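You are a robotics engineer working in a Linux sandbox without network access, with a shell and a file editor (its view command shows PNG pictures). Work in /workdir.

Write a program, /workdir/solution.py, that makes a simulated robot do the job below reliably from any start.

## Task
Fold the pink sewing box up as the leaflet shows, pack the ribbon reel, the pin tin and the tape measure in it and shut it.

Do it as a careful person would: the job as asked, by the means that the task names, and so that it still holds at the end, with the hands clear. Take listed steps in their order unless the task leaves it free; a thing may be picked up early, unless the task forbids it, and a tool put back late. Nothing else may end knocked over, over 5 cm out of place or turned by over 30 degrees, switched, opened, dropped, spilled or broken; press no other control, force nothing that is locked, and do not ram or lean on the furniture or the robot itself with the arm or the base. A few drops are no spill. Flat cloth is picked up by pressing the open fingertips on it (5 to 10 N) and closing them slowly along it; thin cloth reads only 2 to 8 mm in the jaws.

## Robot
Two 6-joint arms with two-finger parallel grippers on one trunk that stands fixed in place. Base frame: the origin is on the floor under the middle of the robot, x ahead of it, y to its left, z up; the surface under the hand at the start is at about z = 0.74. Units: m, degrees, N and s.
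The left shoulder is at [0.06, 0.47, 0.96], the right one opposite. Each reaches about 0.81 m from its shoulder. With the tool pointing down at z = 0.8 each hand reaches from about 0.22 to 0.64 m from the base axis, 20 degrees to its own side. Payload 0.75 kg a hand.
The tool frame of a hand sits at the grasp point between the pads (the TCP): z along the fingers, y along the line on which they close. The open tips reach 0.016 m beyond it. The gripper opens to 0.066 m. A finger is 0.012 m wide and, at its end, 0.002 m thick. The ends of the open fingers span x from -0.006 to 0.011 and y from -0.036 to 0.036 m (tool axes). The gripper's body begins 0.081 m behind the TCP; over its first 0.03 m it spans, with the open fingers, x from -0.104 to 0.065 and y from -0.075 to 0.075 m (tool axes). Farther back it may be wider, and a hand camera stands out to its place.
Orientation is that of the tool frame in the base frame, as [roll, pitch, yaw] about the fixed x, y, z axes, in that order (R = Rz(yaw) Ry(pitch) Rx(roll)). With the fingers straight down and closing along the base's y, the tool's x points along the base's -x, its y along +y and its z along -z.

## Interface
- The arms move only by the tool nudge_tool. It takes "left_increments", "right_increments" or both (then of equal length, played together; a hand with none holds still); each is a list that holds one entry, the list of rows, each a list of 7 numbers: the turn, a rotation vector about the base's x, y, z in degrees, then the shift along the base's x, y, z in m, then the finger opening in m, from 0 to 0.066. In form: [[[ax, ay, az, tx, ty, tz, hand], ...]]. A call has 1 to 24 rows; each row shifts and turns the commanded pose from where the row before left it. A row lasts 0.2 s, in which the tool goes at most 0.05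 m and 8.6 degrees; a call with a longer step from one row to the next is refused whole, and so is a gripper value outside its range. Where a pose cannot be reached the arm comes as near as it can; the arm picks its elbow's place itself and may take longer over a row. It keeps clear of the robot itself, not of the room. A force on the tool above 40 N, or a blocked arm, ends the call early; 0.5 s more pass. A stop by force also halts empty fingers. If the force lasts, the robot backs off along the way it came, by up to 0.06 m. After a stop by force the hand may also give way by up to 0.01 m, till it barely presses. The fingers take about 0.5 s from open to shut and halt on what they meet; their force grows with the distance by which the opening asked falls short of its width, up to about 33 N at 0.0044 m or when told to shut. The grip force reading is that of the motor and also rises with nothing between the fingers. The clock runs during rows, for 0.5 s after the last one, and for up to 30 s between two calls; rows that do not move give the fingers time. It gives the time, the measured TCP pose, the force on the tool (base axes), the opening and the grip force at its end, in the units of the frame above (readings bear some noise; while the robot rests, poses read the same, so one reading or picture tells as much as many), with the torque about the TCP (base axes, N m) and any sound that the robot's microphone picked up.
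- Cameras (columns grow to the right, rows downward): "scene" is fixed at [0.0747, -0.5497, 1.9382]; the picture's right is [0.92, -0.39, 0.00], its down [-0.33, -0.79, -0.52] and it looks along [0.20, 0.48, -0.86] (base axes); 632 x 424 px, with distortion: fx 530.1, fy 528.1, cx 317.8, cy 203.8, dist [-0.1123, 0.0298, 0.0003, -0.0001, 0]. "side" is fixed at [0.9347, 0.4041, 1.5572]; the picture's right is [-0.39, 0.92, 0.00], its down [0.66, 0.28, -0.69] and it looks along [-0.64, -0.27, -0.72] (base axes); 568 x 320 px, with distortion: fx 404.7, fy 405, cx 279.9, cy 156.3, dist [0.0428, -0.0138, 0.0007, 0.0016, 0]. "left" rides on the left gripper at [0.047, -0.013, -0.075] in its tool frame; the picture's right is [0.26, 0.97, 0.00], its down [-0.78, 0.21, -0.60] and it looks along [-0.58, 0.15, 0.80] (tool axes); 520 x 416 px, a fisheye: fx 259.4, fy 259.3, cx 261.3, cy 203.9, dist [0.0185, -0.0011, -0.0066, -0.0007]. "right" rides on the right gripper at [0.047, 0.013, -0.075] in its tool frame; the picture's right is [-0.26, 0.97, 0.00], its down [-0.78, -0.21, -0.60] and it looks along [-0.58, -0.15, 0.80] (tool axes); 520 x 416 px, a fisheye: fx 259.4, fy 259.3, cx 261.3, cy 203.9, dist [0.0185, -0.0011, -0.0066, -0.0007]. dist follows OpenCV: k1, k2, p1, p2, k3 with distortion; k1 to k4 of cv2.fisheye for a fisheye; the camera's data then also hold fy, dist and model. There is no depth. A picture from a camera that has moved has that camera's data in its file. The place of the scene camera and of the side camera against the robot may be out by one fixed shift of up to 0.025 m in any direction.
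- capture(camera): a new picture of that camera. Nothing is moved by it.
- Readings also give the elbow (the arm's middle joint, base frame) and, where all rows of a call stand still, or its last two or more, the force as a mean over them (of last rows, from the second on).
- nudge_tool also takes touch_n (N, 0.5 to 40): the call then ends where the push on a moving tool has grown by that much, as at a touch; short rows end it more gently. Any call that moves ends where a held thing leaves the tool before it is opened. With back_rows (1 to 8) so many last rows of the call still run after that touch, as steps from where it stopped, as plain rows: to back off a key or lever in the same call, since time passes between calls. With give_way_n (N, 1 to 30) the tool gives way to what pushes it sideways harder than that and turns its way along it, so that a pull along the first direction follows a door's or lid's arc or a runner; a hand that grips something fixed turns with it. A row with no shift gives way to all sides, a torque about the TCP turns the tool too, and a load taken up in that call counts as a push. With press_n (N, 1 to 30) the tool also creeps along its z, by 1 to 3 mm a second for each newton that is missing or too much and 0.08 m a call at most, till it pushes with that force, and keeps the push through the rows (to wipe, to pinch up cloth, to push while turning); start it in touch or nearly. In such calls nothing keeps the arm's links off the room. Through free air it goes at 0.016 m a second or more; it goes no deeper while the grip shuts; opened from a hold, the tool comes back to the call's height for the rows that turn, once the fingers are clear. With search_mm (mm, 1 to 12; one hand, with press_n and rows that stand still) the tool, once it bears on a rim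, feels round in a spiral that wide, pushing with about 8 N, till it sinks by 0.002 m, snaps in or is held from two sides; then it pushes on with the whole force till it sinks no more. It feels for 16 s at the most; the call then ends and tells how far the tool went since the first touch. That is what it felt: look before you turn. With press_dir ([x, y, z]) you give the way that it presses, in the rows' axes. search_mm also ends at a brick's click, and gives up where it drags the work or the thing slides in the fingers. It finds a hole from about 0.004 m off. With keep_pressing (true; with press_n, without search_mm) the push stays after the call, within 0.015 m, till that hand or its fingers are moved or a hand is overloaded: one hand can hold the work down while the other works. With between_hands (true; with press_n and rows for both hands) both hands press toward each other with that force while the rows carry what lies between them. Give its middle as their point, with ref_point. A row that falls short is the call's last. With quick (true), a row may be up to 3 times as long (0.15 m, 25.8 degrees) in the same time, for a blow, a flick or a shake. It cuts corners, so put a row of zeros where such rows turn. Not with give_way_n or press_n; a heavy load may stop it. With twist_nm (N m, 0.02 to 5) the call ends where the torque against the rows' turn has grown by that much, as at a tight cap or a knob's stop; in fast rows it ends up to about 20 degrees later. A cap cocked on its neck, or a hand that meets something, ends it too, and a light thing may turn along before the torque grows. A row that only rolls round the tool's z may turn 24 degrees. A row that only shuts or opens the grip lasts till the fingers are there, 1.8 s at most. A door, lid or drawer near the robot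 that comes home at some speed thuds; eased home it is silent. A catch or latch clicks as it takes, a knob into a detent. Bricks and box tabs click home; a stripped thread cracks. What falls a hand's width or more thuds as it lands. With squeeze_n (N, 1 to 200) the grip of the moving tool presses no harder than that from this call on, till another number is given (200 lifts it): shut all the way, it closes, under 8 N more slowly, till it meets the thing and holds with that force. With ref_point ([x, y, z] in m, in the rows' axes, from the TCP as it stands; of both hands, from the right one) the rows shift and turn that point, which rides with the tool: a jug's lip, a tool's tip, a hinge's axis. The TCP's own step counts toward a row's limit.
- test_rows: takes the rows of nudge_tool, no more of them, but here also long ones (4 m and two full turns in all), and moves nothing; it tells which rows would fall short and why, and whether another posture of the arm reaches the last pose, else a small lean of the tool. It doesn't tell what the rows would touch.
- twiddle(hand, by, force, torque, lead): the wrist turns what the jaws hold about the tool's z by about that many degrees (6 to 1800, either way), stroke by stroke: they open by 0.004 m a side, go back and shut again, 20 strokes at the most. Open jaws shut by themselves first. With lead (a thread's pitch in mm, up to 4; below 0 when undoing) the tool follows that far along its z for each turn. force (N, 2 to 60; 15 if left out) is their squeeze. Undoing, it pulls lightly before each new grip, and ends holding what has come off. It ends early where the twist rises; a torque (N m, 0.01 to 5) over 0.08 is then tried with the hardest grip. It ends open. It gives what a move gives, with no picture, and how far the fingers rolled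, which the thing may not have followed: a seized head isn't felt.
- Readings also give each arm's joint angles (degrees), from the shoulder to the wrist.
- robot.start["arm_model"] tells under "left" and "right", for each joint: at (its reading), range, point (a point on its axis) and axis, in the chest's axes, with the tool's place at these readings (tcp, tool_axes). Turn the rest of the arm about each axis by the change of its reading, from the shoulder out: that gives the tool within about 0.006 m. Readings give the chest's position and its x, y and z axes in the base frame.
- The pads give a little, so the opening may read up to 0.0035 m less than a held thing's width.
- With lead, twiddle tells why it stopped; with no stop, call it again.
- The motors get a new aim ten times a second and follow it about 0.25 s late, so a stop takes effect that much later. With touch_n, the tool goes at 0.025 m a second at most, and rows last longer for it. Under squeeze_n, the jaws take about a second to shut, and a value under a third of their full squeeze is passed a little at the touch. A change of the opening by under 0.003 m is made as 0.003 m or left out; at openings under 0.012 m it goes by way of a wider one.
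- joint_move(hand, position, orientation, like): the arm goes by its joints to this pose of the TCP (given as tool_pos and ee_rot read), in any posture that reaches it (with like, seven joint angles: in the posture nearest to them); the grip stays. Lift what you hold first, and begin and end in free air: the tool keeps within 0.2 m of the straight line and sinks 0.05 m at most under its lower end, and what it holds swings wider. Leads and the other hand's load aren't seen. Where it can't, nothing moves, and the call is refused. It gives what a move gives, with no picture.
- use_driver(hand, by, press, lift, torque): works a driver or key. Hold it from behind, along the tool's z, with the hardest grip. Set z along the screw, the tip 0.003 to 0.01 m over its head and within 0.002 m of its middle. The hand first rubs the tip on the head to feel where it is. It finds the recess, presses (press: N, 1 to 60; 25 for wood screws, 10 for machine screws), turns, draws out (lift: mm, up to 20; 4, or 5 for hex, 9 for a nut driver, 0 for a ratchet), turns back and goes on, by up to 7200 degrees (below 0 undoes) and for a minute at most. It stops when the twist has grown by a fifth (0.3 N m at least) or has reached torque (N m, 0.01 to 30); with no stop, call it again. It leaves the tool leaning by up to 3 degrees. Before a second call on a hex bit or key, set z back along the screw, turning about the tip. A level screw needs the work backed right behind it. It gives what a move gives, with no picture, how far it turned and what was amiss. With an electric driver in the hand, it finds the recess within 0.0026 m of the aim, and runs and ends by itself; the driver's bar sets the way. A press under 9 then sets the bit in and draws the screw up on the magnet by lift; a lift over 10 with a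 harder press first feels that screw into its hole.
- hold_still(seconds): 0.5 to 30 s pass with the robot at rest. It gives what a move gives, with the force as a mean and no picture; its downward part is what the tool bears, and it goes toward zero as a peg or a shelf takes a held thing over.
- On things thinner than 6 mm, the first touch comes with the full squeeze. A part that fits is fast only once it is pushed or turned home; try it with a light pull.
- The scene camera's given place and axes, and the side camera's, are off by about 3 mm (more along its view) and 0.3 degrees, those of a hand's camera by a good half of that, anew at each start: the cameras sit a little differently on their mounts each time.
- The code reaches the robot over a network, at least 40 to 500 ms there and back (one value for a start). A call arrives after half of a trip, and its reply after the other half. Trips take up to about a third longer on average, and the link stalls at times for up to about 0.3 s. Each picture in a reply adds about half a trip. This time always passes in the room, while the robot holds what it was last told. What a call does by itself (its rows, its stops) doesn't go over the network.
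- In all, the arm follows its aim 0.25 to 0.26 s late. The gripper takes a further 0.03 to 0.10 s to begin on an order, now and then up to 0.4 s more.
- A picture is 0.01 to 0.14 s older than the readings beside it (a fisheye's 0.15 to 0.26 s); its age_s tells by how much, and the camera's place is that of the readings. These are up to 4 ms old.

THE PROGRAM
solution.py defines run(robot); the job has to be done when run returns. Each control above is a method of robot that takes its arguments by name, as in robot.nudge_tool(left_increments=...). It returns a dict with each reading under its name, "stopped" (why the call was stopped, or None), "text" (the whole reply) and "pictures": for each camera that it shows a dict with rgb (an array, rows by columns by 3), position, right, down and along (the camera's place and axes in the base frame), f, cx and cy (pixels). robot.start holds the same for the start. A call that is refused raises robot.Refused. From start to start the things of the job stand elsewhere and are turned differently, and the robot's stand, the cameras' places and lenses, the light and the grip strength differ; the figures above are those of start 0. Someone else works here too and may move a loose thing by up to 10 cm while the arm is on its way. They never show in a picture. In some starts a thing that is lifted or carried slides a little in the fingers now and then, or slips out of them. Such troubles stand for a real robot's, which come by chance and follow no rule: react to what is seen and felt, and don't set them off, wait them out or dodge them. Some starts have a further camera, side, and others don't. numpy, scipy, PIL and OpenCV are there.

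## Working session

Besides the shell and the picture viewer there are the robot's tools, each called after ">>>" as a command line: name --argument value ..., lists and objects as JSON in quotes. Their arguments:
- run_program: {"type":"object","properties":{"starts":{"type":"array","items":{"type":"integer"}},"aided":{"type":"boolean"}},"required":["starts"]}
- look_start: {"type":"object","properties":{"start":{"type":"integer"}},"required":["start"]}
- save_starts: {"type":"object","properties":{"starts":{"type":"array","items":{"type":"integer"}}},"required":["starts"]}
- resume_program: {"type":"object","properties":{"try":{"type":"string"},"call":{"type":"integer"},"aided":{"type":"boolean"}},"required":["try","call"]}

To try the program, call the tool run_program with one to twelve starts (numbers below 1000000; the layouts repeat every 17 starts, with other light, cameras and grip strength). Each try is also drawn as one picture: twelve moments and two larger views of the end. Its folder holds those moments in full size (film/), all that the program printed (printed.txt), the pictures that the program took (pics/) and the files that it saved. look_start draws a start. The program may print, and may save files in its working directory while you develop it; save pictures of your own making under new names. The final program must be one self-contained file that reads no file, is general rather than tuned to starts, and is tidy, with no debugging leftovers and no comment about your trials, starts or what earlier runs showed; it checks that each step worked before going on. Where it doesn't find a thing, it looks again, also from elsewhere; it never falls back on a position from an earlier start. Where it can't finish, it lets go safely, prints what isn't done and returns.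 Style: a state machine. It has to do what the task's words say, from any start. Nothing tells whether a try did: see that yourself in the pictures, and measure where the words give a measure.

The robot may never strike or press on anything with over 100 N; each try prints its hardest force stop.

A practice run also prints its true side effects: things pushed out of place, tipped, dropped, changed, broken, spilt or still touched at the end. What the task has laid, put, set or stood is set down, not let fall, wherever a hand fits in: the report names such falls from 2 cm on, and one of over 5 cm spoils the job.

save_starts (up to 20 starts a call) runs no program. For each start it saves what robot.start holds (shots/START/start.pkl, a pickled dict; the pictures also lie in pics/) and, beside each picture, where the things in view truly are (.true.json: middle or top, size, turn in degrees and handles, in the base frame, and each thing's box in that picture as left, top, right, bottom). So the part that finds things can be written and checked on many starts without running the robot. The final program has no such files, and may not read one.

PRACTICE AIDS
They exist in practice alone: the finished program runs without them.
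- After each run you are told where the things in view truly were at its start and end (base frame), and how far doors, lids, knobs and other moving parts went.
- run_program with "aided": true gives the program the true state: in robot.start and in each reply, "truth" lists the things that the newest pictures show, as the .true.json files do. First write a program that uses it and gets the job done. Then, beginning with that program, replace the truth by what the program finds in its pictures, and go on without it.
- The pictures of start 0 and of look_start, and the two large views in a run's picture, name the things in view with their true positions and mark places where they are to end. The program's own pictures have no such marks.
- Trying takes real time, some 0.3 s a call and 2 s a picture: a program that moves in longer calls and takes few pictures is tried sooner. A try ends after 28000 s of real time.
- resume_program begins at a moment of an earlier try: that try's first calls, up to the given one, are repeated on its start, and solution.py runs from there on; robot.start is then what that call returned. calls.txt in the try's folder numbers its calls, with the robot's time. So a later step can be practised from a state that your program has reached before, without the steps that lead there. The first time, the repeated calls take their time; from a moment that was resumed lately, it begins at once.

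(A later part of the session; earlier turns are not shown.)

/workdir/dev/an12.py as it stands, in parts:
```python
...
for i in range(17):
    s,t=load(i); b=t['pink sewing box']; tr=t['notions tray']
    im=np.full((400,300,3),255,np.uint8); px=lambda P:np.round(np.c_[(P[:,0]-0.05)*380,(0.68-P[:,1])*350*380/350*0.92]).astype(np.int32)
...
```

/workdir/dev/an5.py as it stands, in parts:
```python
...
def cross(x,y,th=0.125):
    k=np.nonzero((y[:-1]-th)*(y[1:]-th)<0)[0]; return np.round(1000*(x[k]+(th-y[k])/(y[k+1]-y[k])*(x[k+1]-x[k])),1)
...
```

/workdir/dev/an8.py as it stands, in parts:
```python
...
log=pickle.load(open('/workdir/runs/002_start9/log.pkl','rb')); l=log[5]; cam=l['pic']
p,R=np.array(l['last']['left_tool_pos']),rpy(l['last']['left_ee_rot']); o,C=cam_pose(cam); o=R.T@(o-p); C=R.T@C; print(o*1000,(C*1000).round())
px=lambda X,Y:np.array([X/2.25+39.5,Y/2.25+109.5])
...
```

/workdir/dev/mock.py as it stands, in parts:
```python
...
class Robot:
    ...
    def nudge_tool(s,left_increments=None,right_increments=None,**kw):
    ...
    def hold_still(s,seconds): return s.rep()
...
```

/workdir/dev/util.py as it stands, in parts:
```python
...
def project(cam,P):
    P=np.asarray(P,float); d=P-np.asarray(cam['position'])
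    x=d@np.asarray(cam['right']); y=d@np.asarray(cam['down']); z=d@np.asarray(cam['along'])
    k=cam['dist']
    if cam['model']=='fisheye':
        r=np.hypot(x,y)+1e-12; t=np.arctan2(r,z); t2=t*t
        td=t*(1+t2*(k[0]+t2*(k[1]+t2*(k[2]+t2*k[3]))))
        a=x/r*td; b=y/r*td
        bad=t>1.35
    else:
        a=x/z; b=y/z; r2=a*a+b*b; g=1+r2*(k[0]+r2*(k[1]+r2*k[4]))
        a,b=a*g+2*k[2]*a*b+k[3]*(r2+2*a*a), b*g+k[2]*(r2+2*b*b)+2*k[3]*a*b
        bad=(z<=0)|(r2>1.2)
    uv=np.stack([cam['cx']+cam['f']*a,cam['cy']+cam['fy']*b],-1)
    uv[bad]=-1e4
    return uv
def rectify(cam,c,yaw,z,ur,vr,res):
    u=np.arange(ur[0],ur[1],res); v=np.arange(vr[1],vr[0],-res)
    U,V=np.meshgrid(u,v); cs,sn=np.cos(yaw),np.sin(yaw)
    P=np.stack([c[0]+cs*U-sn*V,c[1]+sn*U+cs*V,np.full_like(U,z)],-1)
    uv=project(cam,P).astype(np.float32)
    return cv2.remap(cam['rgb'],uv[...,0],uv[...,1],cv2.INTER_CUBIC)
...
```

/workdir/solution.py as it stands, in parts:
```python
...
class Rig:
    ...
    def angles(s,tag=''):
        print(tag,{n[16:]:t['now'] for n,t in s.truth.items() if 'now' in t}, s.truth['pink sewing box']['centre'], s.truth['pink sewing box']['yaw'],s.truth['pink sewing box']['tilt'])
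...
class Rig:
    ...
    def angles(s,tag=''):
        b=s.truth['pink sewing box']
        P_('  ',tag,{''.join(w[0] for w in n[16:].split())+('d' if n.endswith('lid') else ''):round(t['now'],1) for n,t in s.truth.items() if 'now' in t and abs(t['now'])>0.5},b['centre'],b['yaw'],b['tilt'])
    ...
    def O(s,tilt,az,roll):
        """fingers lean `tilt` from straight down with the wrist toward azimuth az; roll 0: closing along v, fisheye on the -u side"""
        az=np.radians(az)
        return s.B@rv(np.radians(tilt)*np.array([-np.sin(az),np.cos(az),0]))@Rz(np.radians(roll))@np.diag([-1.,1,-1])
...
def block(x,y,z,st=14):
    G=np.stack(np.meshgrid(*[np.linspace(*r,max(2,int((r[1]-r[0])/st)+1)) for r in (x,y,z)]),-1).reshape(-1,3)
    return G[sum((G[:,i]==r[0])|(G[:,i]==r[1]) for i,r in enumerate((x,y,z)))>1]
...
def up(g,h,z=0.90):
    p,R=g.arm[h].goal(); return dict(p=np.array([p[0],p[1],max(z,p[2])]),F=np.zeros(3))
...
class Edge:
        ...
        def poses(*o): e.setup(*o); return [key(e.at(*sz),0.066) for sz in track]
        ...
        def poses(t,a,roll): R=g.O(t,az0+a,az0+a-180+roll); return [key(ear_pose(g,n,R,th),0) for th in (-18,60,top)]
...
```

View /workdir/v/a.png

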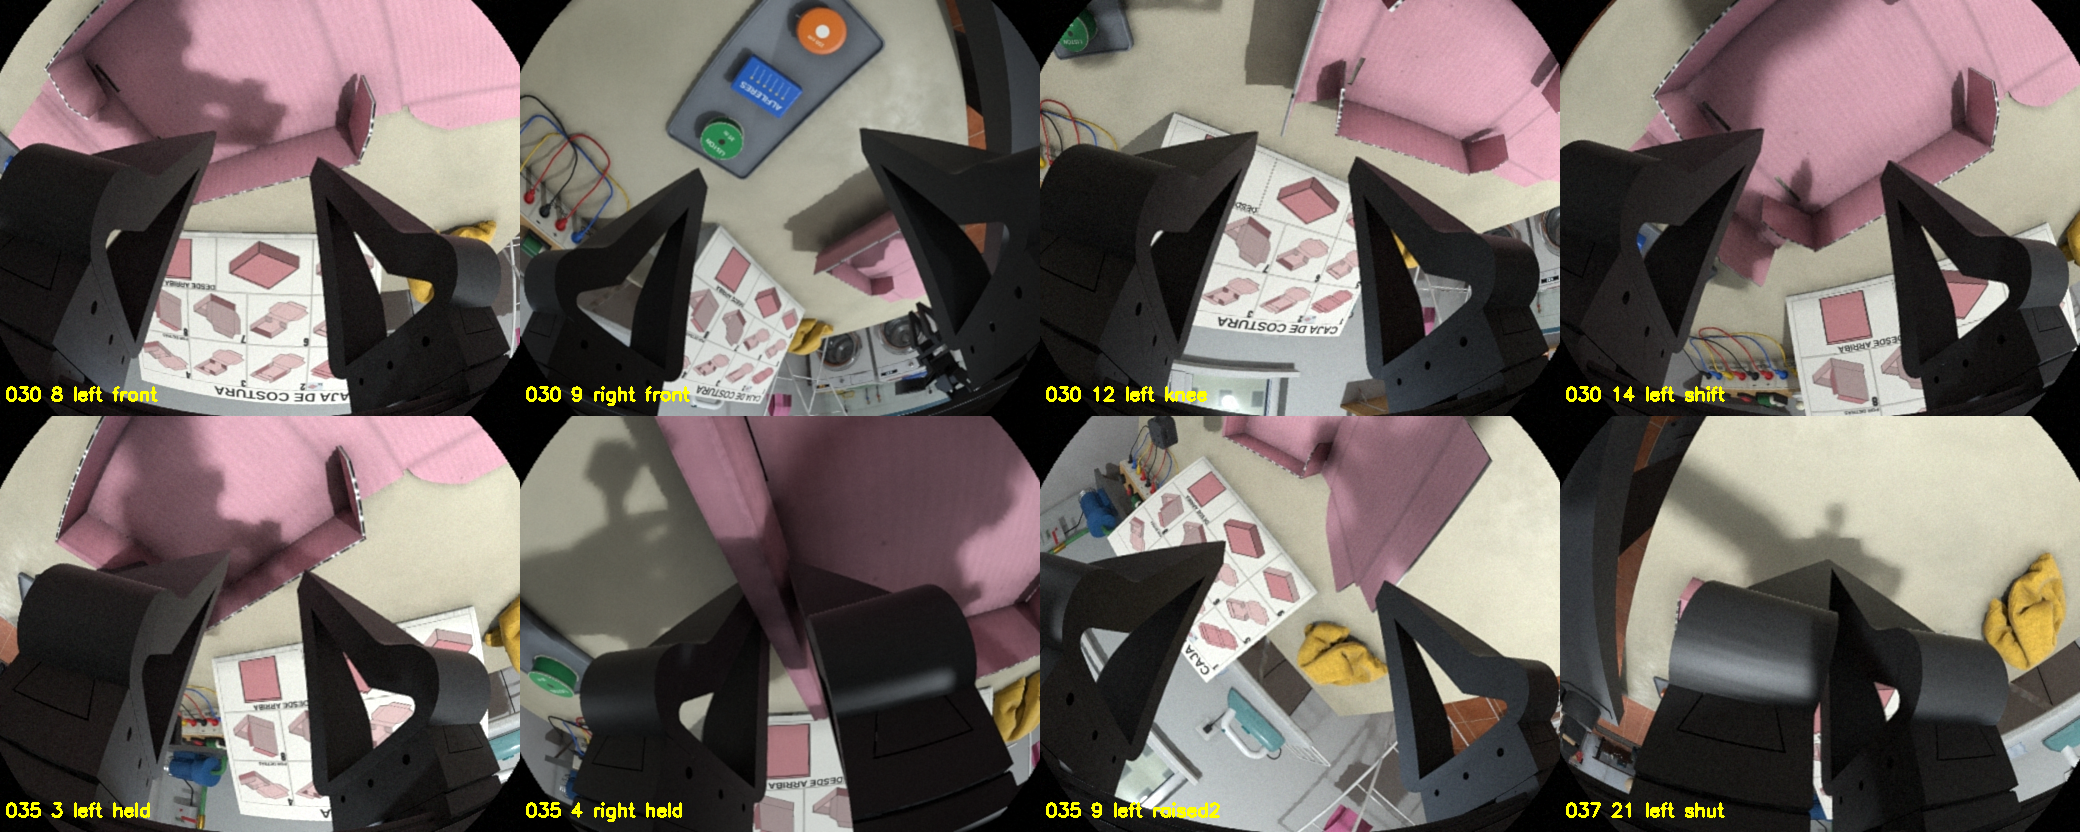

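```bash
mkdir -p /workdir/src; cd /workdir/src
cat > a_base.py <<'E'
"""Folds the flat pink sewing box, packs the three notions into it and shuts it.

Places on the box are given in its own frame, in mm: the origin lies on the table under the middle of
the base, u points away from the robot, v toward the lid and z up. All else is in the base frame, in m.
The place of a hand is that of its fingertips. Angles are in degrees, joint angles in radians.
"""
import re
from collections import Counter

import cv2
import numpy as np
from scipy.optimize import least_squares
from scipy.spatial import cKDTree
from scipy.spatial.transform import Rotation

TABLE = 0.74
HANDS = ('left', 'right')
OTHER = {'left': 'right', 'right': 'left'}
UP = np.array([0.0, 0.0, 1.0])
SLACK = np.zeros(3)
MM = 0.001


class Fault(Exception):
    """A step cannot go on."""


# ---------------------------------------------------------------- geometry

def sin(angle):
    return np.sin(np.radians(angle))


def cos(angle):
    return np.cos(np.radians(angle))


def bearing(x, y):
    return np.degrees(np.arctan2(y, x))


def heading(angle):
    return np.array([cos(angle), sin(angle), 0.0])


def length(vector):
    return float(np.linalg.norm(vector))


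def rotation(vector):
    return cv2.Rodrigues(np.asarray(vector, float))[0]


def rotation_vector(matrix):
    return Rotation.from_matrix(matrix).as_rotvec()


def about(axis, angle):
    return rotation(np.radians(angle) * np.asarray(axis, float))


# ---------------------------------------------------------------- the arms

MIRROR = {'left': -1.0, 'right': 1.0}
SHOULDER = {hand: np.array([0.06, -0.47 * MIRROR[hand], 0.96]) for hand in HANDS}
LINK, ELBOW_OFFSET, WRIST_TO_TCP, TCP_TO_TIPS = 0.3, 0.0596, 0.1998, 0.016
STIFFNESS = np.array([94.0, 265.0, 227.0, 60.0, 60.0, 40.0])
OPEN = 0.066


def chain(hand, q):
    """The TCP's place and attitude, the joints' axes, and a point on each axis."""
    side, shoulder = MIRROR[hand], SHOULDER[hand]
    turret = rotation([0, 0, side * q[0]])
    upper = turret @ rotation([0, q[1], 0])
    fore = upper @ rotation([0, q[2], 0])
    rolled = fore @ rotation([0, 0, side * q[3]])
    tool = rolled @ rotation([0, q[4], 0]) @ rotation([0, 0, side * q[5]])
    elbow = shoulder + upper @ [ELBOW_OFFSET, 0, LINK]
    wrist = elbow + LINK * fore[:, 2]
    axes = np.array([side * UP, turret[:, 1], turret[:, 1], side * fore[:, 2], rolled[:, 1], side * tool[:, 2]])
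    return wrist + WRIST_TO_TCP * tool[:, 2], tool, axes, np.array([shoulder, shoulder, elbow, wrist, wrist, wrist])


def joints_for(hand, tcp, tool):
    """Joint angles for a pose of the TCP; None where it is out of reach."""
    wrist = tcp - WRIST_TO_TCP * tool[:, 2] - SHOULDER[hand]
    upper, crook = np.hypot(ELBOW_OFFSET, LINK), np.arctan2(ELBOW_OFFSET, LINK)
    stretch = (wrist @ wrist - upper ** 2 - LINK ** 2) / (2 * upper * LINK)
    if stretch > 1:
        return None
    bend = np.arccos(max(stretch, -1))
    swing = np.arctan2(wrist[1], wrist[0])
    lift = np.arctan2(length(wrist[:2]), wrist[2]) - np.arctan2(LINK * np.sin(bend), upper + LINK * np.cos(bend))
    rest = (rotation([0, 0, swing]) @ rotation([0, lift + bend, 0])).T @ tool
    side = MIRROR[hand]
    return np.array([side * swing, lift - crook, bend + crook, side * np.arctan2(rest[1, 2], rest[0, 2]),
                     np.arccos(np.clip(rest[2, 2], -1, 1)), side * np.arctan2(rest[2, 1], -rest[2, 0])])


def read_joints(reply, hand):
    """Joint angles of a reply, refined by its tool pose, which is given in finer steps."""
    coarse = np.radians(np.delete(reply[hand + '_joint angles'], 2))
    tool = Rotation.from_euler('xyz', reply[hand + '_ee_rot'], degrees=True).as_matrix()
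    fine = joints_for(hand, np.array(reply[hand + '_tool_pos']), tool)
    return coarse if fine is None or np.abs(fine - coarse).max() > 0.01 else fine


def lead(hand, q, sense, force=SLACK):
    """How far the command must lie beyond q to make up for friction and sag and to push with force."""
    tcp, tool, axes, points = chain(hand, q)
    shoulder, elbow, wrist = points[1:4]
    masses = (((shoulder + elbow) / 2, 0.8, 1), ((elbow + wrist) / 2, 1.2, 2), (wrist + 0.08 * tool[:, 2], 1.0, 5))
    load = sum(-9.81 * kg * np.cross(axes, at - points)[:, 2] * (np.arange(6) <= last) for at, kg, last in masses)
    play = np.radians([0.12, 0.45 + 0.078 * abs(load[1]), 0.42, 0.16, 0.24, 0.18])
    sag = np.radians([0, -0.148, -0.08, -0.3, -0.25, 0]) * load
    return play * sense + sag + np.cross(axes, tcp - points) @ force / STIFFNESS


class Arm:
    """What one arm was told and where it is.

    A waypoint is a dict that may hold p and R (place and attitude), gap, force (the push to exert),
    step (the most to go in a row), rows (the fewest to take), joints (go straight in joint space)
    and afresh (work against friction from where the arm is, not from where it was sent).
    """

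    def __init__(self, hand, reply):
        self.hand = hand
        self.offset = np.zeros(6)
        self.sense = np.zeros(6)
        self.bias = (np.zeros(3), np.eye(3))
        self.force = SLACK
        self.q = read_joints(reply, hand)
        self.aim = self.q
        self.command = chain(hand, self.q)[:2]
        self.gap = float(np.clip(reply[hand + '_opening'], 0, OPEN))

    def pose(self, q=None):
        tcp, tool = chain(self.hand, (self.q if q is None else q) + self.offset)[:2]
        return tcp + TCP_TO_TIPS * tool[:, 2], tool

    def goal(self):
        return self.pose(self.aim)

    def error(self):
        return self.pose()[0] - self.goal()[0]

    def waypoint(self):
        place, tool = self.goal()
        return dict(p=place, R=tool, gap=self.gap)

    def solve(self, place, tool):
        q = joints_for(self.hand, place - TCP_TO_TIPS * tool[:, 2], tool)
        if q is None:
            raise Fault(f'a pose is out of reach of the {self.hand} arm')
        return q - self.offset

    def learn_bias(self):
        """In free air, whatever lies between the command and the arm's place is a bias of the command."""
        tcp, tool = chain(self.hand, self.q + lead(self.hand, self.q, self.sense))[:2]
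        self.bias = (self.command[0] - tcp, tool.T @ self.command[1])

    def plan(self, ways, step, turn):
        """Rows for nudge_tool, each with the state of the arm after it and the number of its waypoint."""
        (place, tool), force, gap = self.goal(), self.force, self.gap
        aim, sense, command = self.aim, self.sense, self.command
        resting = self.q if not force.any() or ways[0].get('afresh') else self.aim
        plan = []
        for index, way in enumerate(ways):
            place2, tool2 = way.get('p', place), way.get('R', tool)
            force2, gap2 = way.get('force', force), min(way.get('gap', gap), OPEN)
            if place2[2] - abs(tool2[2, 1]) * gap2 / 2 - abs(tool2[2, 0]) * 0.006 < TABLE - 0.008:
                raise Fault('a pose lies below the table top')
            spin, begin, end = rotation_vector(tool2 @ tool.T), aim, self.solve(place2, tool2)
            angle = np.degrees(max(length(spin), 0.6 * np.abs(end - begin).max()))
            need = max(length(place2 - place) / way.get('step', step), angle / turn)
            count = max(way.get('rows', 1), int(np.ceil(need - 1e-6)))
            for part in np.arange(1, count + 1) / count:
                if way.get('joints'):
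                    aim = begin + part * (end - begin)
                else:
                    aim = self.solve(place + part * (place2 - place), rotation(part * spin) @ tool)
                moving = np.abs(aim - resting) > np.radians(0.04)
                sense, resting = np.where(moving, np.sign(aim - resting), sense), np.where(moving, aim, resting)
                tcp, axes = chain(self.hand, aim + lead(self.hand, aim, sense, force + part * (force2 - force)))[:2]
                before, command = command, (tcp + self.bias[0], axes @ self.bias[1])
                change = np.r_[np.degrees(rotation_vector(command[1] @ before[1].T)), command[0] - before[0]]
                pieces = int(max(length(change[:3]) / 8.5, length(change[3:]) / 0.049)) + 1
                row = (change / pieces).tolist() + [float(np.clip(gap + part * (gap2 - gap), 0, OPEN))]
                plan += [(row, (aim, sense, force + part * (force2 - force), command), index)] * pieces
            place, tool, force, gap = place2, tool2, force2, gap2
        return plan


class Rig:
    """Moves both arms through waypoints."""

    def __init__(self, robot):
        self.robot, self.reply = robot, robot.start
        self.arms = {hand: Arm(hand, robot.start) for hand in HANDS}
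        self.heard = ''

    def opening(self, hand):
        return self.reply[hand + '_opening']

    def wait(self, seconds):
        self.note(self.robot.hold_still(seconds=seconds))

    def note(self, reply):
        self.reply = reply
        self.heard += reply['text']
        for hand, arm in self.arms.items():
            arm.q = read_joints(reply, hand)

    def move(self, ways, step=0.025, turn=6, still=0, **options):
        """Plays the waypoints of one or both hands, then so many rows that stand still."""
        plans = {hand: self.arms[hand].plan(ways[hand], step, turn) for hand in ways}
        count = max(len(plan) for plan in plans.values()) + still
        for plan in plans.values():
            plan += [([0.0] * 6 + plan[-1][0][6:], *plan[-1][1:])] * (count - len(plan))
        self.heard = ''
        for first in range(0, count, 24):
            parts = {hand: plan[first:first + 24] for hand, plan in plans.items()}
            rows = {hand + '_increments': [[entry[0] for entry in part]] for hand, part in parts.items()}
            try:
                self.note(self.robot.nudge_tool(**rows, **options))
            except self.robot.Refused as refusal:
                raise Fault(f'a move was refused: {refusal}') from refusal
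            for hand, part in parts.items():
                arm = self.arms[hand]
                arm.gap, (arm.aim, arm.sense, arm.force, arm.command) = part[-1][0][6], part[-1][1]
            stopped = self.reply['stopped']
            if not stopped:
                continue
            for hand, arm in self.arms.items():
                arm.command = chain(hand, arm.q)[:2]
                if hand in plans:
                    arm.aim, arm.gap = arm.q, float(np.clip(self.opening(hand), 0, OPEN))
            # Card that springs off the fingers is reported as a lost load; the move then simply goes on.
            row = re.search(r'stopped in row (\d+)', self.reply['text'])
            if 'left the tool' not in self.reply['text'] or not row:
                raise Fault(stopped)
            row = min(first + int(row[1]), count) - 1
            rest = {hand: ways[hand][plans[hand][row][2]:] if hand in ways else [{}] for hand in HANDS}
            self.move(rest, step, turn, still, **options)
            return

    def go(self, ways, **options):
        """A move through free air that ends by taking out what error is left."""
        self.move(ways, still=1, **options)
        for _ in range(2):
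            errors = {hand: length(self.arms[hand].error()) for hand in ways}
            if max(errors.values()) > 0.025:
                raise Fault('an arm did not get where it was sent')
            for hand in ways:
                self.arms[hand].learn_bias()
            if max(errors.values()) <= 0.0012:
                return
            self.move({hand: [{}] for hand in ways if errors[hand] > 0.0012}, still=1)


# ---------------------------------------------------------------- the box

def mirrored(half):
    return half + [(-u, v) for u, v in half[::-1]]


# name: parent, a point on its crease, the way it leaves the crease, its outline on the flat blank
PANELS = {
    'base': (None, (0, 0), (0, 0), mirrored([(91.5, -96.5), (91.5, 96.5)])),
    'front': ('base', (0, -96.5), (0, -1), mirrored([(93, -145.7), (93, -96.5)])),
    'top': ('front', (0, -145.7), (0, -1), mirrored([(89.5, -152.4), (89.5, -145.7)])),
    'inner': ('top', (0, -152.4), (0, -1), mirrored([(86.8, -200.5), (89.3, -152.4)])),
    'back': ('base', (0, 96.5), (0, 1), mirrored([(93, 96.5), (93, 146.2)])),
    'lid': ('back', (0, 146.2), (0, 1), mirrored([(86, 146.2), (86, 329)])),
    'flap': ('lid', (0, 329), (0, 1), mirrored([(81, 329), (70, 370.5)])),
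}
PAIRS = {
    'side': ('base', (91.5, 0), (1, 0), [(91.5, -93.2), (141, -93.2), (141, 93.2), (91.5, 93.2)]),
    'front ear': ('side', (0, -93.2), (0, -1),
                  [(95, -152.6), (129.5, -152.6), (139.4, -133), (139.4, -93.2), (95, -93.2)]),
    'back ear': ('side', (0, 93.2), (0, 1), [(94, 93.2), (139, 93.2), (139, 130), (129, 150), (94, 150)]),
    'wing': ('lid', (86, 0), (1, 0),
             [(86, 150), (90, 151), (104, 160), (113, 170), (121, 183), (126.5, 197), (126.5, 307), (86, 323.5)]),
}
FAR, NEAR = 1, -1
PANELS.update({
    (name, k): ((parent, k) if parent in PAIRS else parent, (k * at[0], at[1]), (k * way[0], way[1]),
                [(k * u, v) for u, v in outline[::k]])
    for k in (FAR, NEAR) for name, (parent, at, way, outline) in PAIRS.items()})
CARD = 3.0


def both(name):
    return [(name, FAR), (name, NEAR)]


FRONT = ['front', 'top', 'inner']
LID = ['back', 'lid', 'flap'] + both('wing')


def lineage(name):
    """The creases that move a panel."""
    return [] if name == 'base' else [name] + lineage(PANELS[name][0])


def filled(outline, spacing=7):
    corners = np.array(outline, np.float32)
    ticks = [np.linspace(a, b, int((b - a) / spacing) + 2) for a, b in zip(corners.min(0), corners.max(0))]
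    return np.array([(u, v, CARD / 2) for u in ticks[0] for v in ticks[1]
                     if cv2.pointPolygonTest(corners, (float(u), float(v)), True) > -1])


SURFACE = {name: filled(panel[3]) for name, panel in PANELS.items()}


class Box:
    """Where the box lies (x, y, yaw) and how far each crease is folded."""

    def __init__(self, place, angles=None):
        self.place = np.array(place, float)
        self.angles = {**dict.fromkeys(PANELS, 0.0), **(angles or {})}
        self.origin, self.axes = np.array([*self.place[:2], TABLE]), about(UP, self.place[2])

    def folded(self, angles):
        return Box(self.place, {**self.angles, **angles})

    def moved(self, place):
        return Box(place, self.angles)

    def at(self, u, v, z):
        return self.origin + self.axes @ [u, v, z] * MM

    def local(self, point):
        return (point - self.origin) @ self.axes / MM

    def frame(self, name):
        """Origin and axes that take the flat blank's coordinates to where this panel is."""
        parent, at, way, _ = PANELS[name]
        if parent is None:
            return self.origin, self.axes
        origin, axes = self.frame(parent)
        fold, pivot = about([way[1], -way[0], 0], self.angles[name]), np.array([*at, CARD / 2]) * MM
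        return origin + axes @ (pivot - fold @ pivot), axes @ fold

    def on(self, name, u, v, z=CARD / 2):
        origin, axes = self.frame(name)
        return origin + axes @ [u, v, z] * MM

    def cloud(self, skip=()):
        frames = {name: self.frame(name) for name in PANELS if name not in skip}
        return np.vstack([origin + SURFACE[name] @ axes.T * MM for name, (origin, axes) in frames.items()])

    def toward(self, hand):
        """Azimuth of that hand's shoulder."""
        return bearing(*self.local(SHOULDER[hand])[:2])

    def leaning(self, tilt, azimuth, roll=0):
        """Attitude of a hand whose wrist leans toward the azimuth; with no roll its camera is on that side."""
        return self.axes @ about(UP, azimuth) @ about([0, 1, 0], tilt) @ about(UP, roll) @ np.diag([1.0, -1, -1])

    def pinch(self, name, u, v, azimuth, flip, back=0, **more):
        """Waypoint with the fingers on both faces of a panel, pointing along the azimuth on the blank."""
        ahead, closing = heading(azimuth), flip * UP
        tool = self.frame(name)[1] @ np.column_stack([np.cross(closing, ahead), closing, ahead])
        return dict(p=self.on(name, u, v) - back * MM * tool[:, 2], R=tool, **more)


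# ---------------------------------------------------------------- room for the hands

def cage(*spans):
    """Points along the edges of a block."""
    grid = np.stack(np.meshgrid(*[np.linspace(a, b, max(2, int((b - a) / 14) + 1)) for a, b in spans]), -1)
    grid = grid.reshape(-1, 3)
    return grid[sum(np.isin(grid[:, axis], span) for axis, span in enumerate(spans)) > 1]


# The gripper in mm: along the tool's x, along its y, and back from the fingertips.
BODY = np.vstack([cage((-35, 30), (-76, 76), (88, 125)), cage((-112, -35), (-24, 24), (112, 160)),
                  cage((30, 65), (-25, 25), (85, 125)), cage((-32, 32), (-32, 32), (125, 250))])
FINGER = np.array([(x * (6 + 21 * min(z / 57, 1)), y * (2 + 24 * min(z / 57, 1)), z)
                   for z in range(0, 90, 12) for x in (-1, 0, 1) for y in (0, 1)])
STAND_EDGE, STAND_TOP = 0.175, 0.833


def hand_cloud(way):
    finger = FINGER + [0, way['gap'] / 2 / MM, 0]
    return way['p'] + np.vstack([BODY, finger, finger * [1, -1, 1]]) * [MM, MM, -MM] @ way['R'].T


def tip_at(point, tool, y=0, x=0, **more):
    """Waypoint that puts the spot (x, y), in mm across the fingertips, on the point."""
    return dict(p=point - tool @ [x, y, 0] * MM, R=tool, **more)


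def shifted(way, shift, **more):
    return dict(way, p=way['p'] + shift, **more)


def raised(way, height, **more):
    return shifted(way, max(0, height - way['p'][2]) * UP, **more)


class Room:
    """Tells by how much (in mm, or as if) a pose of one hand keeps off things and off its arm's limits."""

    def __init__(self, arm, things, other_hand=()):
        self.arm = arm
        self.things = cKDTree(np.reshape(things, (-1, 3)))
        self.other = cKDTree(np.reshape([hand_cloud(way) for way in other_hand], (-1, 3)))

    def margins(self, way):
        hand, place, tool = self.arm.hand, way['p'], way['R']
        q = joints_for(hand, place - TCP_TO_TIPS * tool[:, 2], tool)
        if q is None:
            return {'reach': -99}
        shoulder, elbow, wrist = chain(hand, q)[3][1:4]
        q, cloud = np.degrees(q - self.arm.offset), hand_cloud(way)

        def distance(tree, points):
            return tree.query(points, distance_upper_bound=0.07)[0].min() / MM

        return {'reach': 572 - length(wrist - shoulder) / MM, 'shoulder': 4 * (65 - q[1]), 'elbow': 3 * (167 - q[2]),
                'straight': 2 * (q[4] - 12), 'wrist': 2 * (122 - q[4]), 'roll': 170 - max(abs(q[3]), abs(q[5])),
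                'table': (cloud[:len(BODY), 2].min() - TABLE) / MM - 4,
                'stand': np.maximum(cloud[:, 0] - STAND_EDGE, cloud[:, 2] - STAND_TOP).min() / MM,
                'hand': distance(self.other, cloud) - 14, 'things': distance(self.things, cloud) - 4,
                'forearm': distance(self.things, np.linspace(elbow, wrist, 10)) - 45}

    def choose(self, options, poses, enough=10):
        """Of options (cost, *arguments), the arguments whose poses leave the most room for their cost."""
        best, room, chosen = -np.inf, -np.inf, None
        for cost, *arguments in sorted(options, key=lambda option: option[0]):
            if enough - cost <= best:
                break
            least = enough
            for way in poses(*arguments):
                least = min(least, *self.margins(way).values())
                if least - cost <= best or least < -4:
                    break
            else:
                best, room, chosen = least - cost, least, arguments
        if room < -4:
            raise Fault(f'the {self.arm.hand} hand has no room')
        return chosen

    def route(self, way, lowest):
        """Up, across at the least height that is clear, and down to the waypoint."""
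        arm, here, routes = self.arm, self.arm.waypoint(), []
        gap = max(way['gap'], arm.gap)
        for height in np.arange(lowest, 1.09, 0.04):
            ends = [raised(here, height, force=SLACK), raised(way, height, joints=True)]
            limits = [self.margins(end) for end in ends]
            if min(margins['reach'] for margins in limits) < -25:
                continue
            least = min(15, *[margins[key] + 5 for margins in limits for key in ('roll', 'elbow', 'wrist')])
            for q in np.linspace(*[arm.solve(end['p'], end['R']) for end in ends], 9)[1:-1]:
                margins = self.margins(dict(zip('pR', arm.pose(q)), gap=gap))
                least = min(least, *[margins[key] for key in ('table', 'stand', 'hand', 'things', 'forearm')])
            routes.append((least, ends + [way]))
            if least >= 15:
                break
        if not routes:
            raise Fault(f'the {arm.hand} hand finds no way')
        return max(routes, key=lambda route: route[0])[1]


E
cat > /tmp/t.py <<'E'
import runpy,numpy as np,os
os.chdir('/tmp/mock')
N=runpy.run_path('/workdir/src/a_base.py'); O=runpy.run_path('/workdir/solution.py')
rng=np.random.default_rng(0)
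for h in ('left','right'):
    q=np.radians([30,20,90,25,60,-40])+rng.normal(0,.2,6); P,R=O['fk'](h,q); s=np.sign(rng.normal(size=6)); F=rng.normal(size=3)*5
    play,sag=O['friction'](h,q)
    print(np.abs(N['chain'](h,q)[0]-P).max(),np.abs(N['joints_for'](h,P,R)-q).max(),np.abs(N['lead'](h,q,s,F)-(play*s+sag+O['jac'](h,q)[:3].T@F/O['STIFF'])).max())
class G: B=O['Rz'](np.radians(12))
b=N['Box']((0,0,12),{('side',1):70,('front ear',1):50})
print(np.abs(b.leaning(25,70,30)-O['Rig'].O(G,25,70,70-180+30)).max(), b.local(b.on(('front ear',1),120,-130)),O['spot'](('fear',1),{('side',1):70,('fear',1):50},120,-130))
from scipy.spatial import cKDTree
print(cKDTree(np.reshape([], (-1,3))).query(np.zeros((2,3)),distance_upper_bound=.07))
import scipy; print(scipy.__version__, np.__version__)
E
python3 /tmp/t.py
```

```text
0.0 3.885780586188048e-16 0.0
0.0 2.220446049250313e-16 0.0
2.7755575615628914e-16 [  74.7572 -116.8546   37.9229] [  74.7572 -116.8546   37.9229]
(array([inf, inf]), array([0, 0]))
1.16.1 2.3.5
```

>>> save_starts --starts '[102,103,104,105,106,107,108,109,110,111,112,113,114,115,116,117,118,119,120,121]'

```text
shots/102: start.pkl, pics/000_scene.true.json, pics/000_right.true.json, pics/000_left.true.json, pics/000_side.true.json
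shots/103: start.pkl, pics/000_scene.true.json, pics/000_right.true.json, pics/000_left.true.json, pics/000_side.true.json
shots/104: start.pkl, pics/000_scene.true.json, pics/000_right.true.json, pics/000_left.true.json, pics/000_side.true.json
shots/105: start.pkl, pics/000_scene.true.json, pics/000_right.true.json, pics/000_left.true.json, pics/000_side.true.json
shots/106: start.pkl, pics/000_scene.true.json, pics/000_right.true.json, pics/000_left.true.json, pics/000_side.true.json
shots/107: start.pkl, pics/000_scene.true.json, pics/000_right.true.json, pics/000_left.true.json, pics/000_side.true.json
shots/108: start.pkl, pics/000_scene.true.json, pics/000_right.true.json, pics/000_left.true.json, pics/000_side.true.json
shots/109: start.pkl, pics/000_scene.true.json, pics/000_right.true.json, pics/000_left.true.json, pics/000_side.true.json
shots/110: start.pkl, pics/000_scene.true.json, pics/000_right.true.json, pics/000_left.true.json, pics/000_side.true.json
shots/111: start.pkl, pics/000_scene.true.json, pics/000_right.true.json, pics/000_left.true.json, pics/000_side.true.json
shots/112: start.pkl, pics/000_scene.true.json, pics/000_right.true.json, pics/000_left.true.json, pics/000_side.true.json
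shots/113: start.pkl, pics/000_scene.true.json, pics/000_right.true.json, pics/000_left.true.json, pics/000_side.true.json
shots/114: start.pkl, pics/000_scene.true.json, pics/000_right.true.json, pics/000_left.true.json, pics/000_side.true.json
shots/115: start.pkl, pics/000_scene.true.json, pics/000_right.true.json, pics/000_left.true.json, pics/000_side.true.json
shots/116: start.pkl, pics/000_scene.true.json, pics/000_right.true.json, pics/000_left.true.json, pics/000_side.true.json
shots/117: start.pkl, pics/000_scene.true.json, pics/000_right.true.json, pics/000_left.true.json, pics/000_side.true.json
shots/118: start.pkl, pics/000_scene.true.json, pics/000_right.true.json, pics/000_left.true.json, pics/000_side.true.json
shots/119: start.pkl, pics/000_scene.true.json, pics/000_right.true.json, pics/000_left.true.json, pics/000_side.true.json
shots/120: start.pkl, pics/000_scene.true.json, pics/000_right.true.json, pics/000_left.true.json, pics/000_side.true.json
shots/121: start.pkl, pics/000_scene.true.json, pics/000_right.true.json, pics/000_left.true.json, pics/000_side.true.json
```

```bash
cd /workdir; ls shots | sort -n | tr '\n' ' '; python3 - <<'E'
import sys; sys.path.insert(0,'dev')
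from util import *
import os
np.set_printoptions(precision=2,suppress=True,linewidth=200)
ims=[]; S={}
for i in sorted(map(int,os.listdir('shots'))):
    s,tr=load(i); b=tr['pink sewing box']
    if i>=102 and i<110: print(i,i%17,b['centre'],b['yaw'],b['size'],list(s['pictures']),np.round(s['pictures']['scene']['position'],2),s['left_tool_pos'],s['right_tool_pos'],[tr[n]['size'] for n in ('ribbon reel','pin tin','tape measure') if n in tr][:1])
    if 'notions tray' not in tr: continue
    t=tr['notions tray']; c=s['pictures']['right']
    im=rectify(c,t['centre'],np.radians(t['yaw']),0.755,(-0.09,0.09),(-0.16,0.16),0.0012)
    if (im.max(2)>50).mean()>0.75: cv2.putText(im,str(i),(2,15),0,0.5,(255,255,0),1); ims.append(im)
print(len(ims))
ims=(ims+[ims[0]*0]*24)[:24]
cv2.imwrite('v/a.png',np.vstack([np.hstack(ims[i:i+12]) for i in range(0,24,12)])[...,::-1])
E
```

```text
0 1 2 3 4 5 6 7 8 9 10 11 12 13 14 15 16 102 103 104 105 106 107 108 109 110 111 112 113 114 115 116 117 118 119 120 121 102 0 [0.34, 0.191, 0.741] 9.0 [0.183, 0.193, 0.003] ['scene', 'right', 'left', 'side'] [0.88 0.91 1.76] [0.3289, 0.1324, 1.0564] [0.3215, -0.1495, 1.0423] [[0.052, 0.052, 0.019]]
103 1 [0.434, 0.162, 0.741] 10.0 [0.183, 0.193, 0.003] ['scene', 'right', 'left', 'side'] [ 0.16 -0.38  1.59] [0.3403, 0.0996, 1.0478] [0.3563, -0.2186, 1.0128] [[0.052, 0.052, 0.019]]
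104 2 [0.386, 0.127, 0.741] -16.0 [0.183, 0.193, 0.003] ['scene', 'right', 'left', 'side'] [0.03 0.78 1.41] [0.2892, 0.0254, 1.0379] [0.4224, -0.3314, 0.9927] [[0.052, 0.052, 0.019]]
105 3 [0.462, 0.097, 0.741] 13.0 [0.183, 0.193, 0.003] ['scene', 'right', 'left', 'side'] [ 0.3  -0.73  1.47] [0.3484, 0.0624, 0.9772] [0.3648, -0.2047, 1.0199] [[0.052, 0.052, 0.019]]
106 4 [0.326, 0.126, 0.741] 20.0 [0.183, 0.193, 0.003] ['scene', 'right', 'left', 'side'] [0.97 0.24 1.6 ] [0.2901, -0.0135, 1.0348] [0.4301, -0.3835, 1.0189] [[0.052, 0.052, 0.019]]
107 5 [0.355, 0.1, 0.741] 15.0 [0.183, 0.193, 0.003] ['scene', 'right', 'left', 'side'] [0.94 0.39 1.51] [0.2901, 0.0181, 1.0625] [0.4272, -0.3801, 1.0442] [[0.052, 0.052, 0.019]]
108 6 [0.477, 0.201, 0.741] -2.0 [0.183, 0.193, 0.003] ['scene', 'right', 'left', 'side'] [0.41 0.81 1.52] [0.3285, 0.1327, 1.0333] [0.3364, -0.1098, 1.035] [[0.052, 0.052, 0.019]]
109 7 [0.439, 0.14, 0.741] 25.0 [0.183, 0.193, 0.003] ['scene', 'right', 'left', 'side'] [1.11 0.41 1.49] [0.3433, 0.0859, 1.0345] [0.4367, -0.2965, 1.0265] [[0.052, 0.052, 0.019]]
32
```

View /workdir/v/a.png

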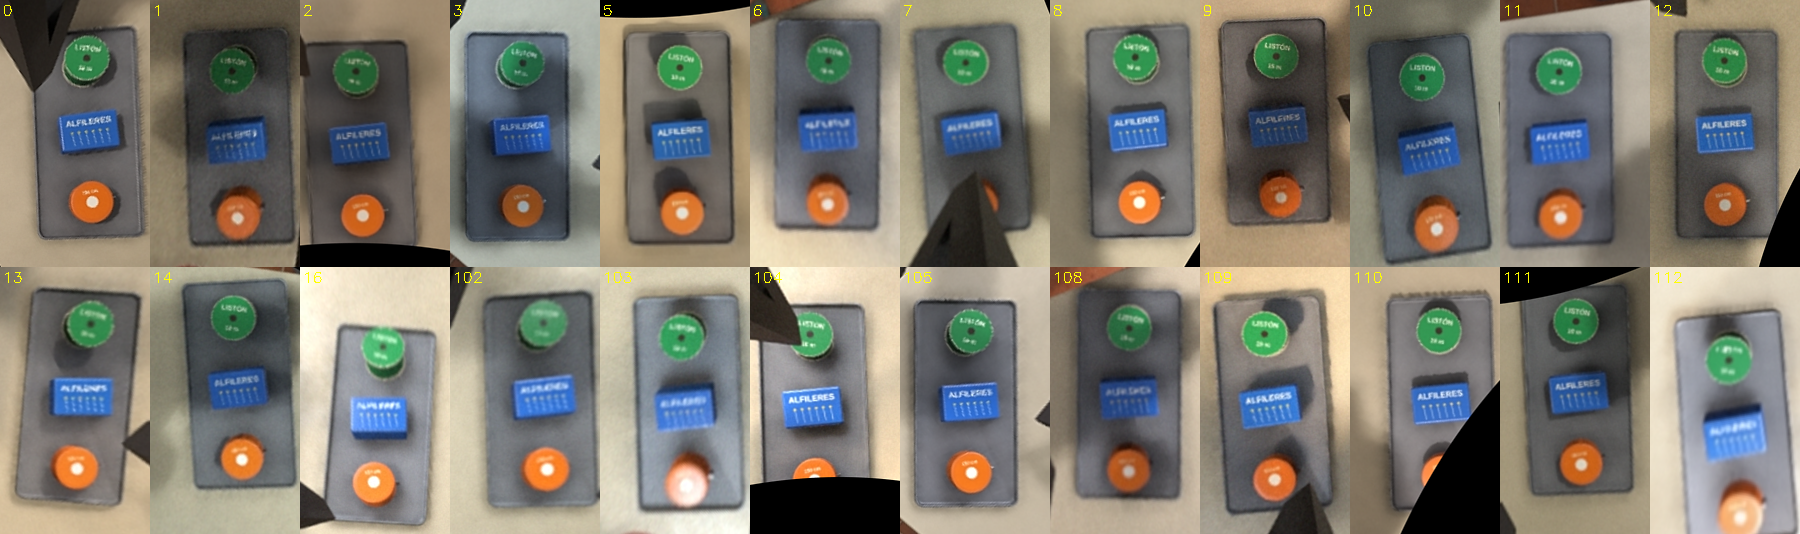

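```bash
cd /workdir; python3 - <<'E'
import sys; sys.path.insert(0,'dev')
from util import *
import os
import matplotlib; matplotlib.use('Agg'); import matplotlib.pyplot as plt
fig,ax=plt.subplots(1,2,figsize=(16,7)); noside=0
for i in sorted(map(int,os.listdir('shots'))):
    s,tr=load(i); b=tr['pink sewing box']; noside+='side' not in s['pictures']
    for cn,c in s['pictures'].items():
        def ch(im):
            p=im.reshape(-1,3).astype(float)+3; p=p[p.max(1)>60]; return np.log(p[:,[0,2]]/p[:,[1]])
        q=ch(rectify(c,b['centre'],np.radians(b['yaw']),0.742,(-0.16,0.18),(-0.26,0.42),0.004))
        if len(q)<2000: continue
        m=q.sum(1); _,lab,cen=cv2.kmeans(m.astype(np.float32),2,None,(3,20,1e-3),3,cv2.KMEANS_PP_CENTERS); k=lab.ravel()==cen.argmax()
        T,P=np.median(q[~k],0),np.median(q[k],0)
        ax[0].plot(*T,'y.'); ax[0].plot(*P,'m.'); ax[1].plot(*(P-T),'m.')
        for n,col in (('ribbon reel','g'),('pin tin','b'),('tape measure','r'),('notions tray','k')):
            if n in tr and cn!='left':
                r=0.02 if n!='notions tray' else 0.06
                q=ch(rectify(c,tr[n]['centre'],0,0.76,(-r,r),(-r,r),0.002))
                if len(q)>200: ax[1].plot(*(np.median(q,0)-T),col+('o' if cn=='right' else '.'),ms=4)
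print(noside)
for a in ax: a.grid(); a.set_xlabel('log R/G'); a.set_ylabel('log B/G'); a.set_aspect('equal')
plt.tight_layout(); plt.savefig('v/a.png',dpi=80)
E
```

```text
Traceback (most recent call last):
  File "<stdin>", line 4, in <module>
ModuleNotFoundError: No module named 'matplotlib'
```

View /workdir/v/a.png

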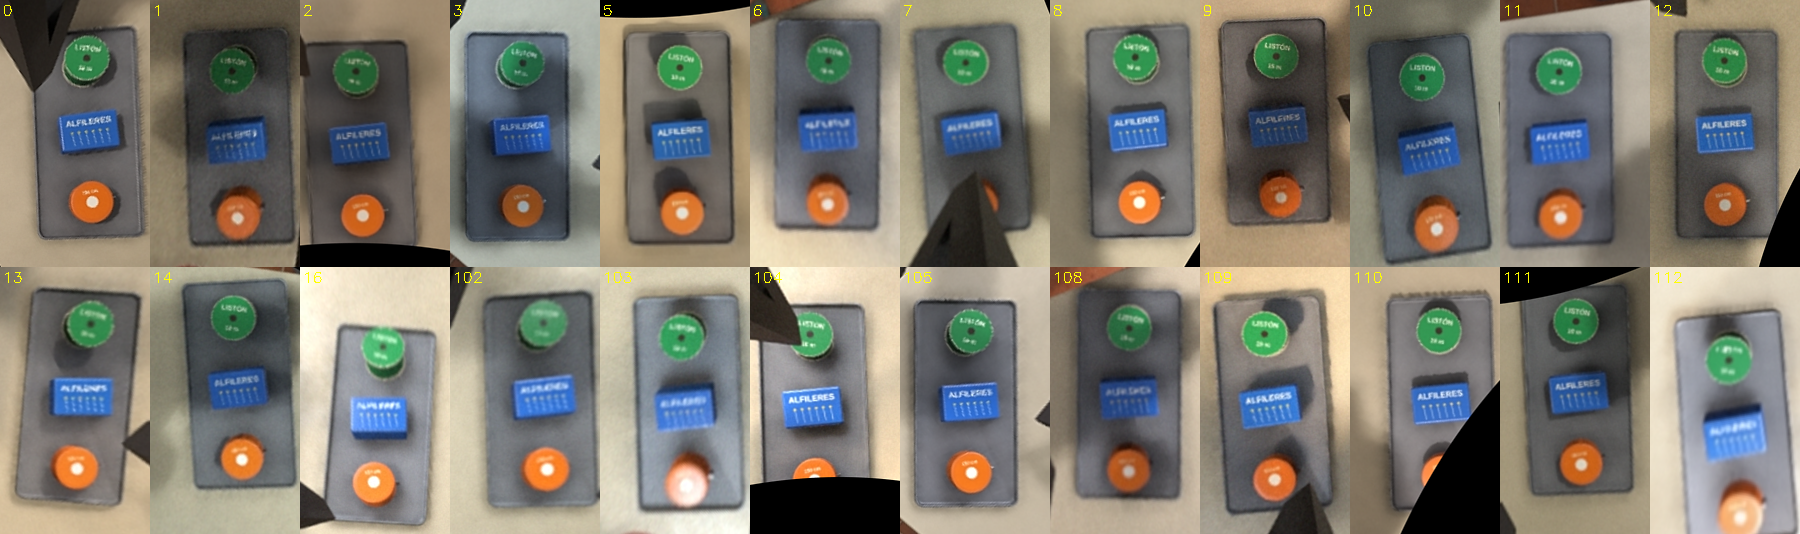

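```bash
cd /workdir; python3 - <<'E'
import sys; sys.path.insert(0,'dev')
from util import *
import os,collections
np.set_printoptions(precision=2,suppress=True,linewidth=200)
D=collections.defaultdict(list); noside=0
for i in sorted(map(int,os.listdir('shots'))):
    s,tr=load(i); b=tr['pink sewing box']; noside+='side' not in s['pictures']
    for cn,c in s['pictures'].items():
        def ch(im):
            p=im.reshape(-1,3).astype(float)+3; p=p[p.max(1)>60]; return np.c_[np.log(p[:,[0,2]]/p[:,[1]]),np.log(p[:,0]*p[:,2]/p[:,1]**2),np.log(p.max(1))]
        q=ch(rectify(c,b['centre'],np.radians(b['yaw']),0.742,(-0.16,0.18),(-0.26,0.42),0.004))
        if len(q)<2000: continue
        m=q[:,2]; _,lab,cen=cv2.kmeans(m.astype(np.float32),2,None,(3,20,1e-3),3,cv2.KMEANS_PP_CENTERS); k=lab.ravel()==cen.argmax()
        T,P=np.median(q[~k],0),np.median(q[k],0)
        D['table'].append(T); D['pink'].append(P); D['pink-T'].append(P-T)
        for n in ('ribbon reel','pin tin','tape measure','notions tray'):
            if n in tr and cn!='left':
                r=0.02 if n!='notions tray' else 0.06
                q=ch(rectify(c,tr[n]['centre'],0,0.76,(-r,r),(-r,r),0.002))
                if len(q)>200: D[n+'-T'].append(np.median(q,0)-T)
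print(noside)
for k,v in D.items(): print(k,*np.percentile(v,[0,10,50,90,100],axis=0).T)
E
```

```text
0
table [-0.04  0.02  0.07  0.11  0.16] [-0.23 -0.19 -0.14 -0.1  -0.03] [-0.13 -0.11 -0.08 -0.04  0.03] [4.72 5.13 5.27 5.43 5.55]
pink [0.14 0.24 0.29 0.34 0.39] [-0.04 -0.01  0.04  0.08  0.13] [0.17 0.29 0.33 0.36 0.41] [5.1  5.29 5.42 5.53 5.55]
pink-T [0.09 0.19 0.23 0.24 0.25] [0.07 0.17 0.19 0.19 0.21] [0.22 0.37 0.42 0.43 0.44] [-0.09  0.06  0.13  0.23  0.75]
pin tin-T [-0.78 -0.64 -0.48 -0.25 -0.06] [0.13 0.41 0.61 0.67 0.72] [-0.06  0.    0.1   0.16  0.28] [-1.08 -0.57 -0.23  0.06  0.27]
tape measure-T [-0.04  0.14  0.41  0.59  0.66] [-1.04 -0.66 -0.33  0.02  0.15] [-0.39 -0.08  0.06  0.15  0.19] [-0.78 -0.46 -0.05  0.22  0.51]
notions tray-T [-0.49 -0.1  -0.08 -0.05 -0.02] [0.04 0.14 0.17 0.19 0.35] [0.02 0.07 0.09 0.11 0.15] [-1.07 -0.73 -0.58 -0.35 -0.12]
ribbon reel-T [-1.09 -0.89 -0.62 -0.34 -0.05] [-0.52 -0.37 -0.24 -0.03  0.15] [-1.5  -1.25 -0.86 -0.38  0.07] [-0.96 -0.75 -0.43 -0.18  0.16]
```

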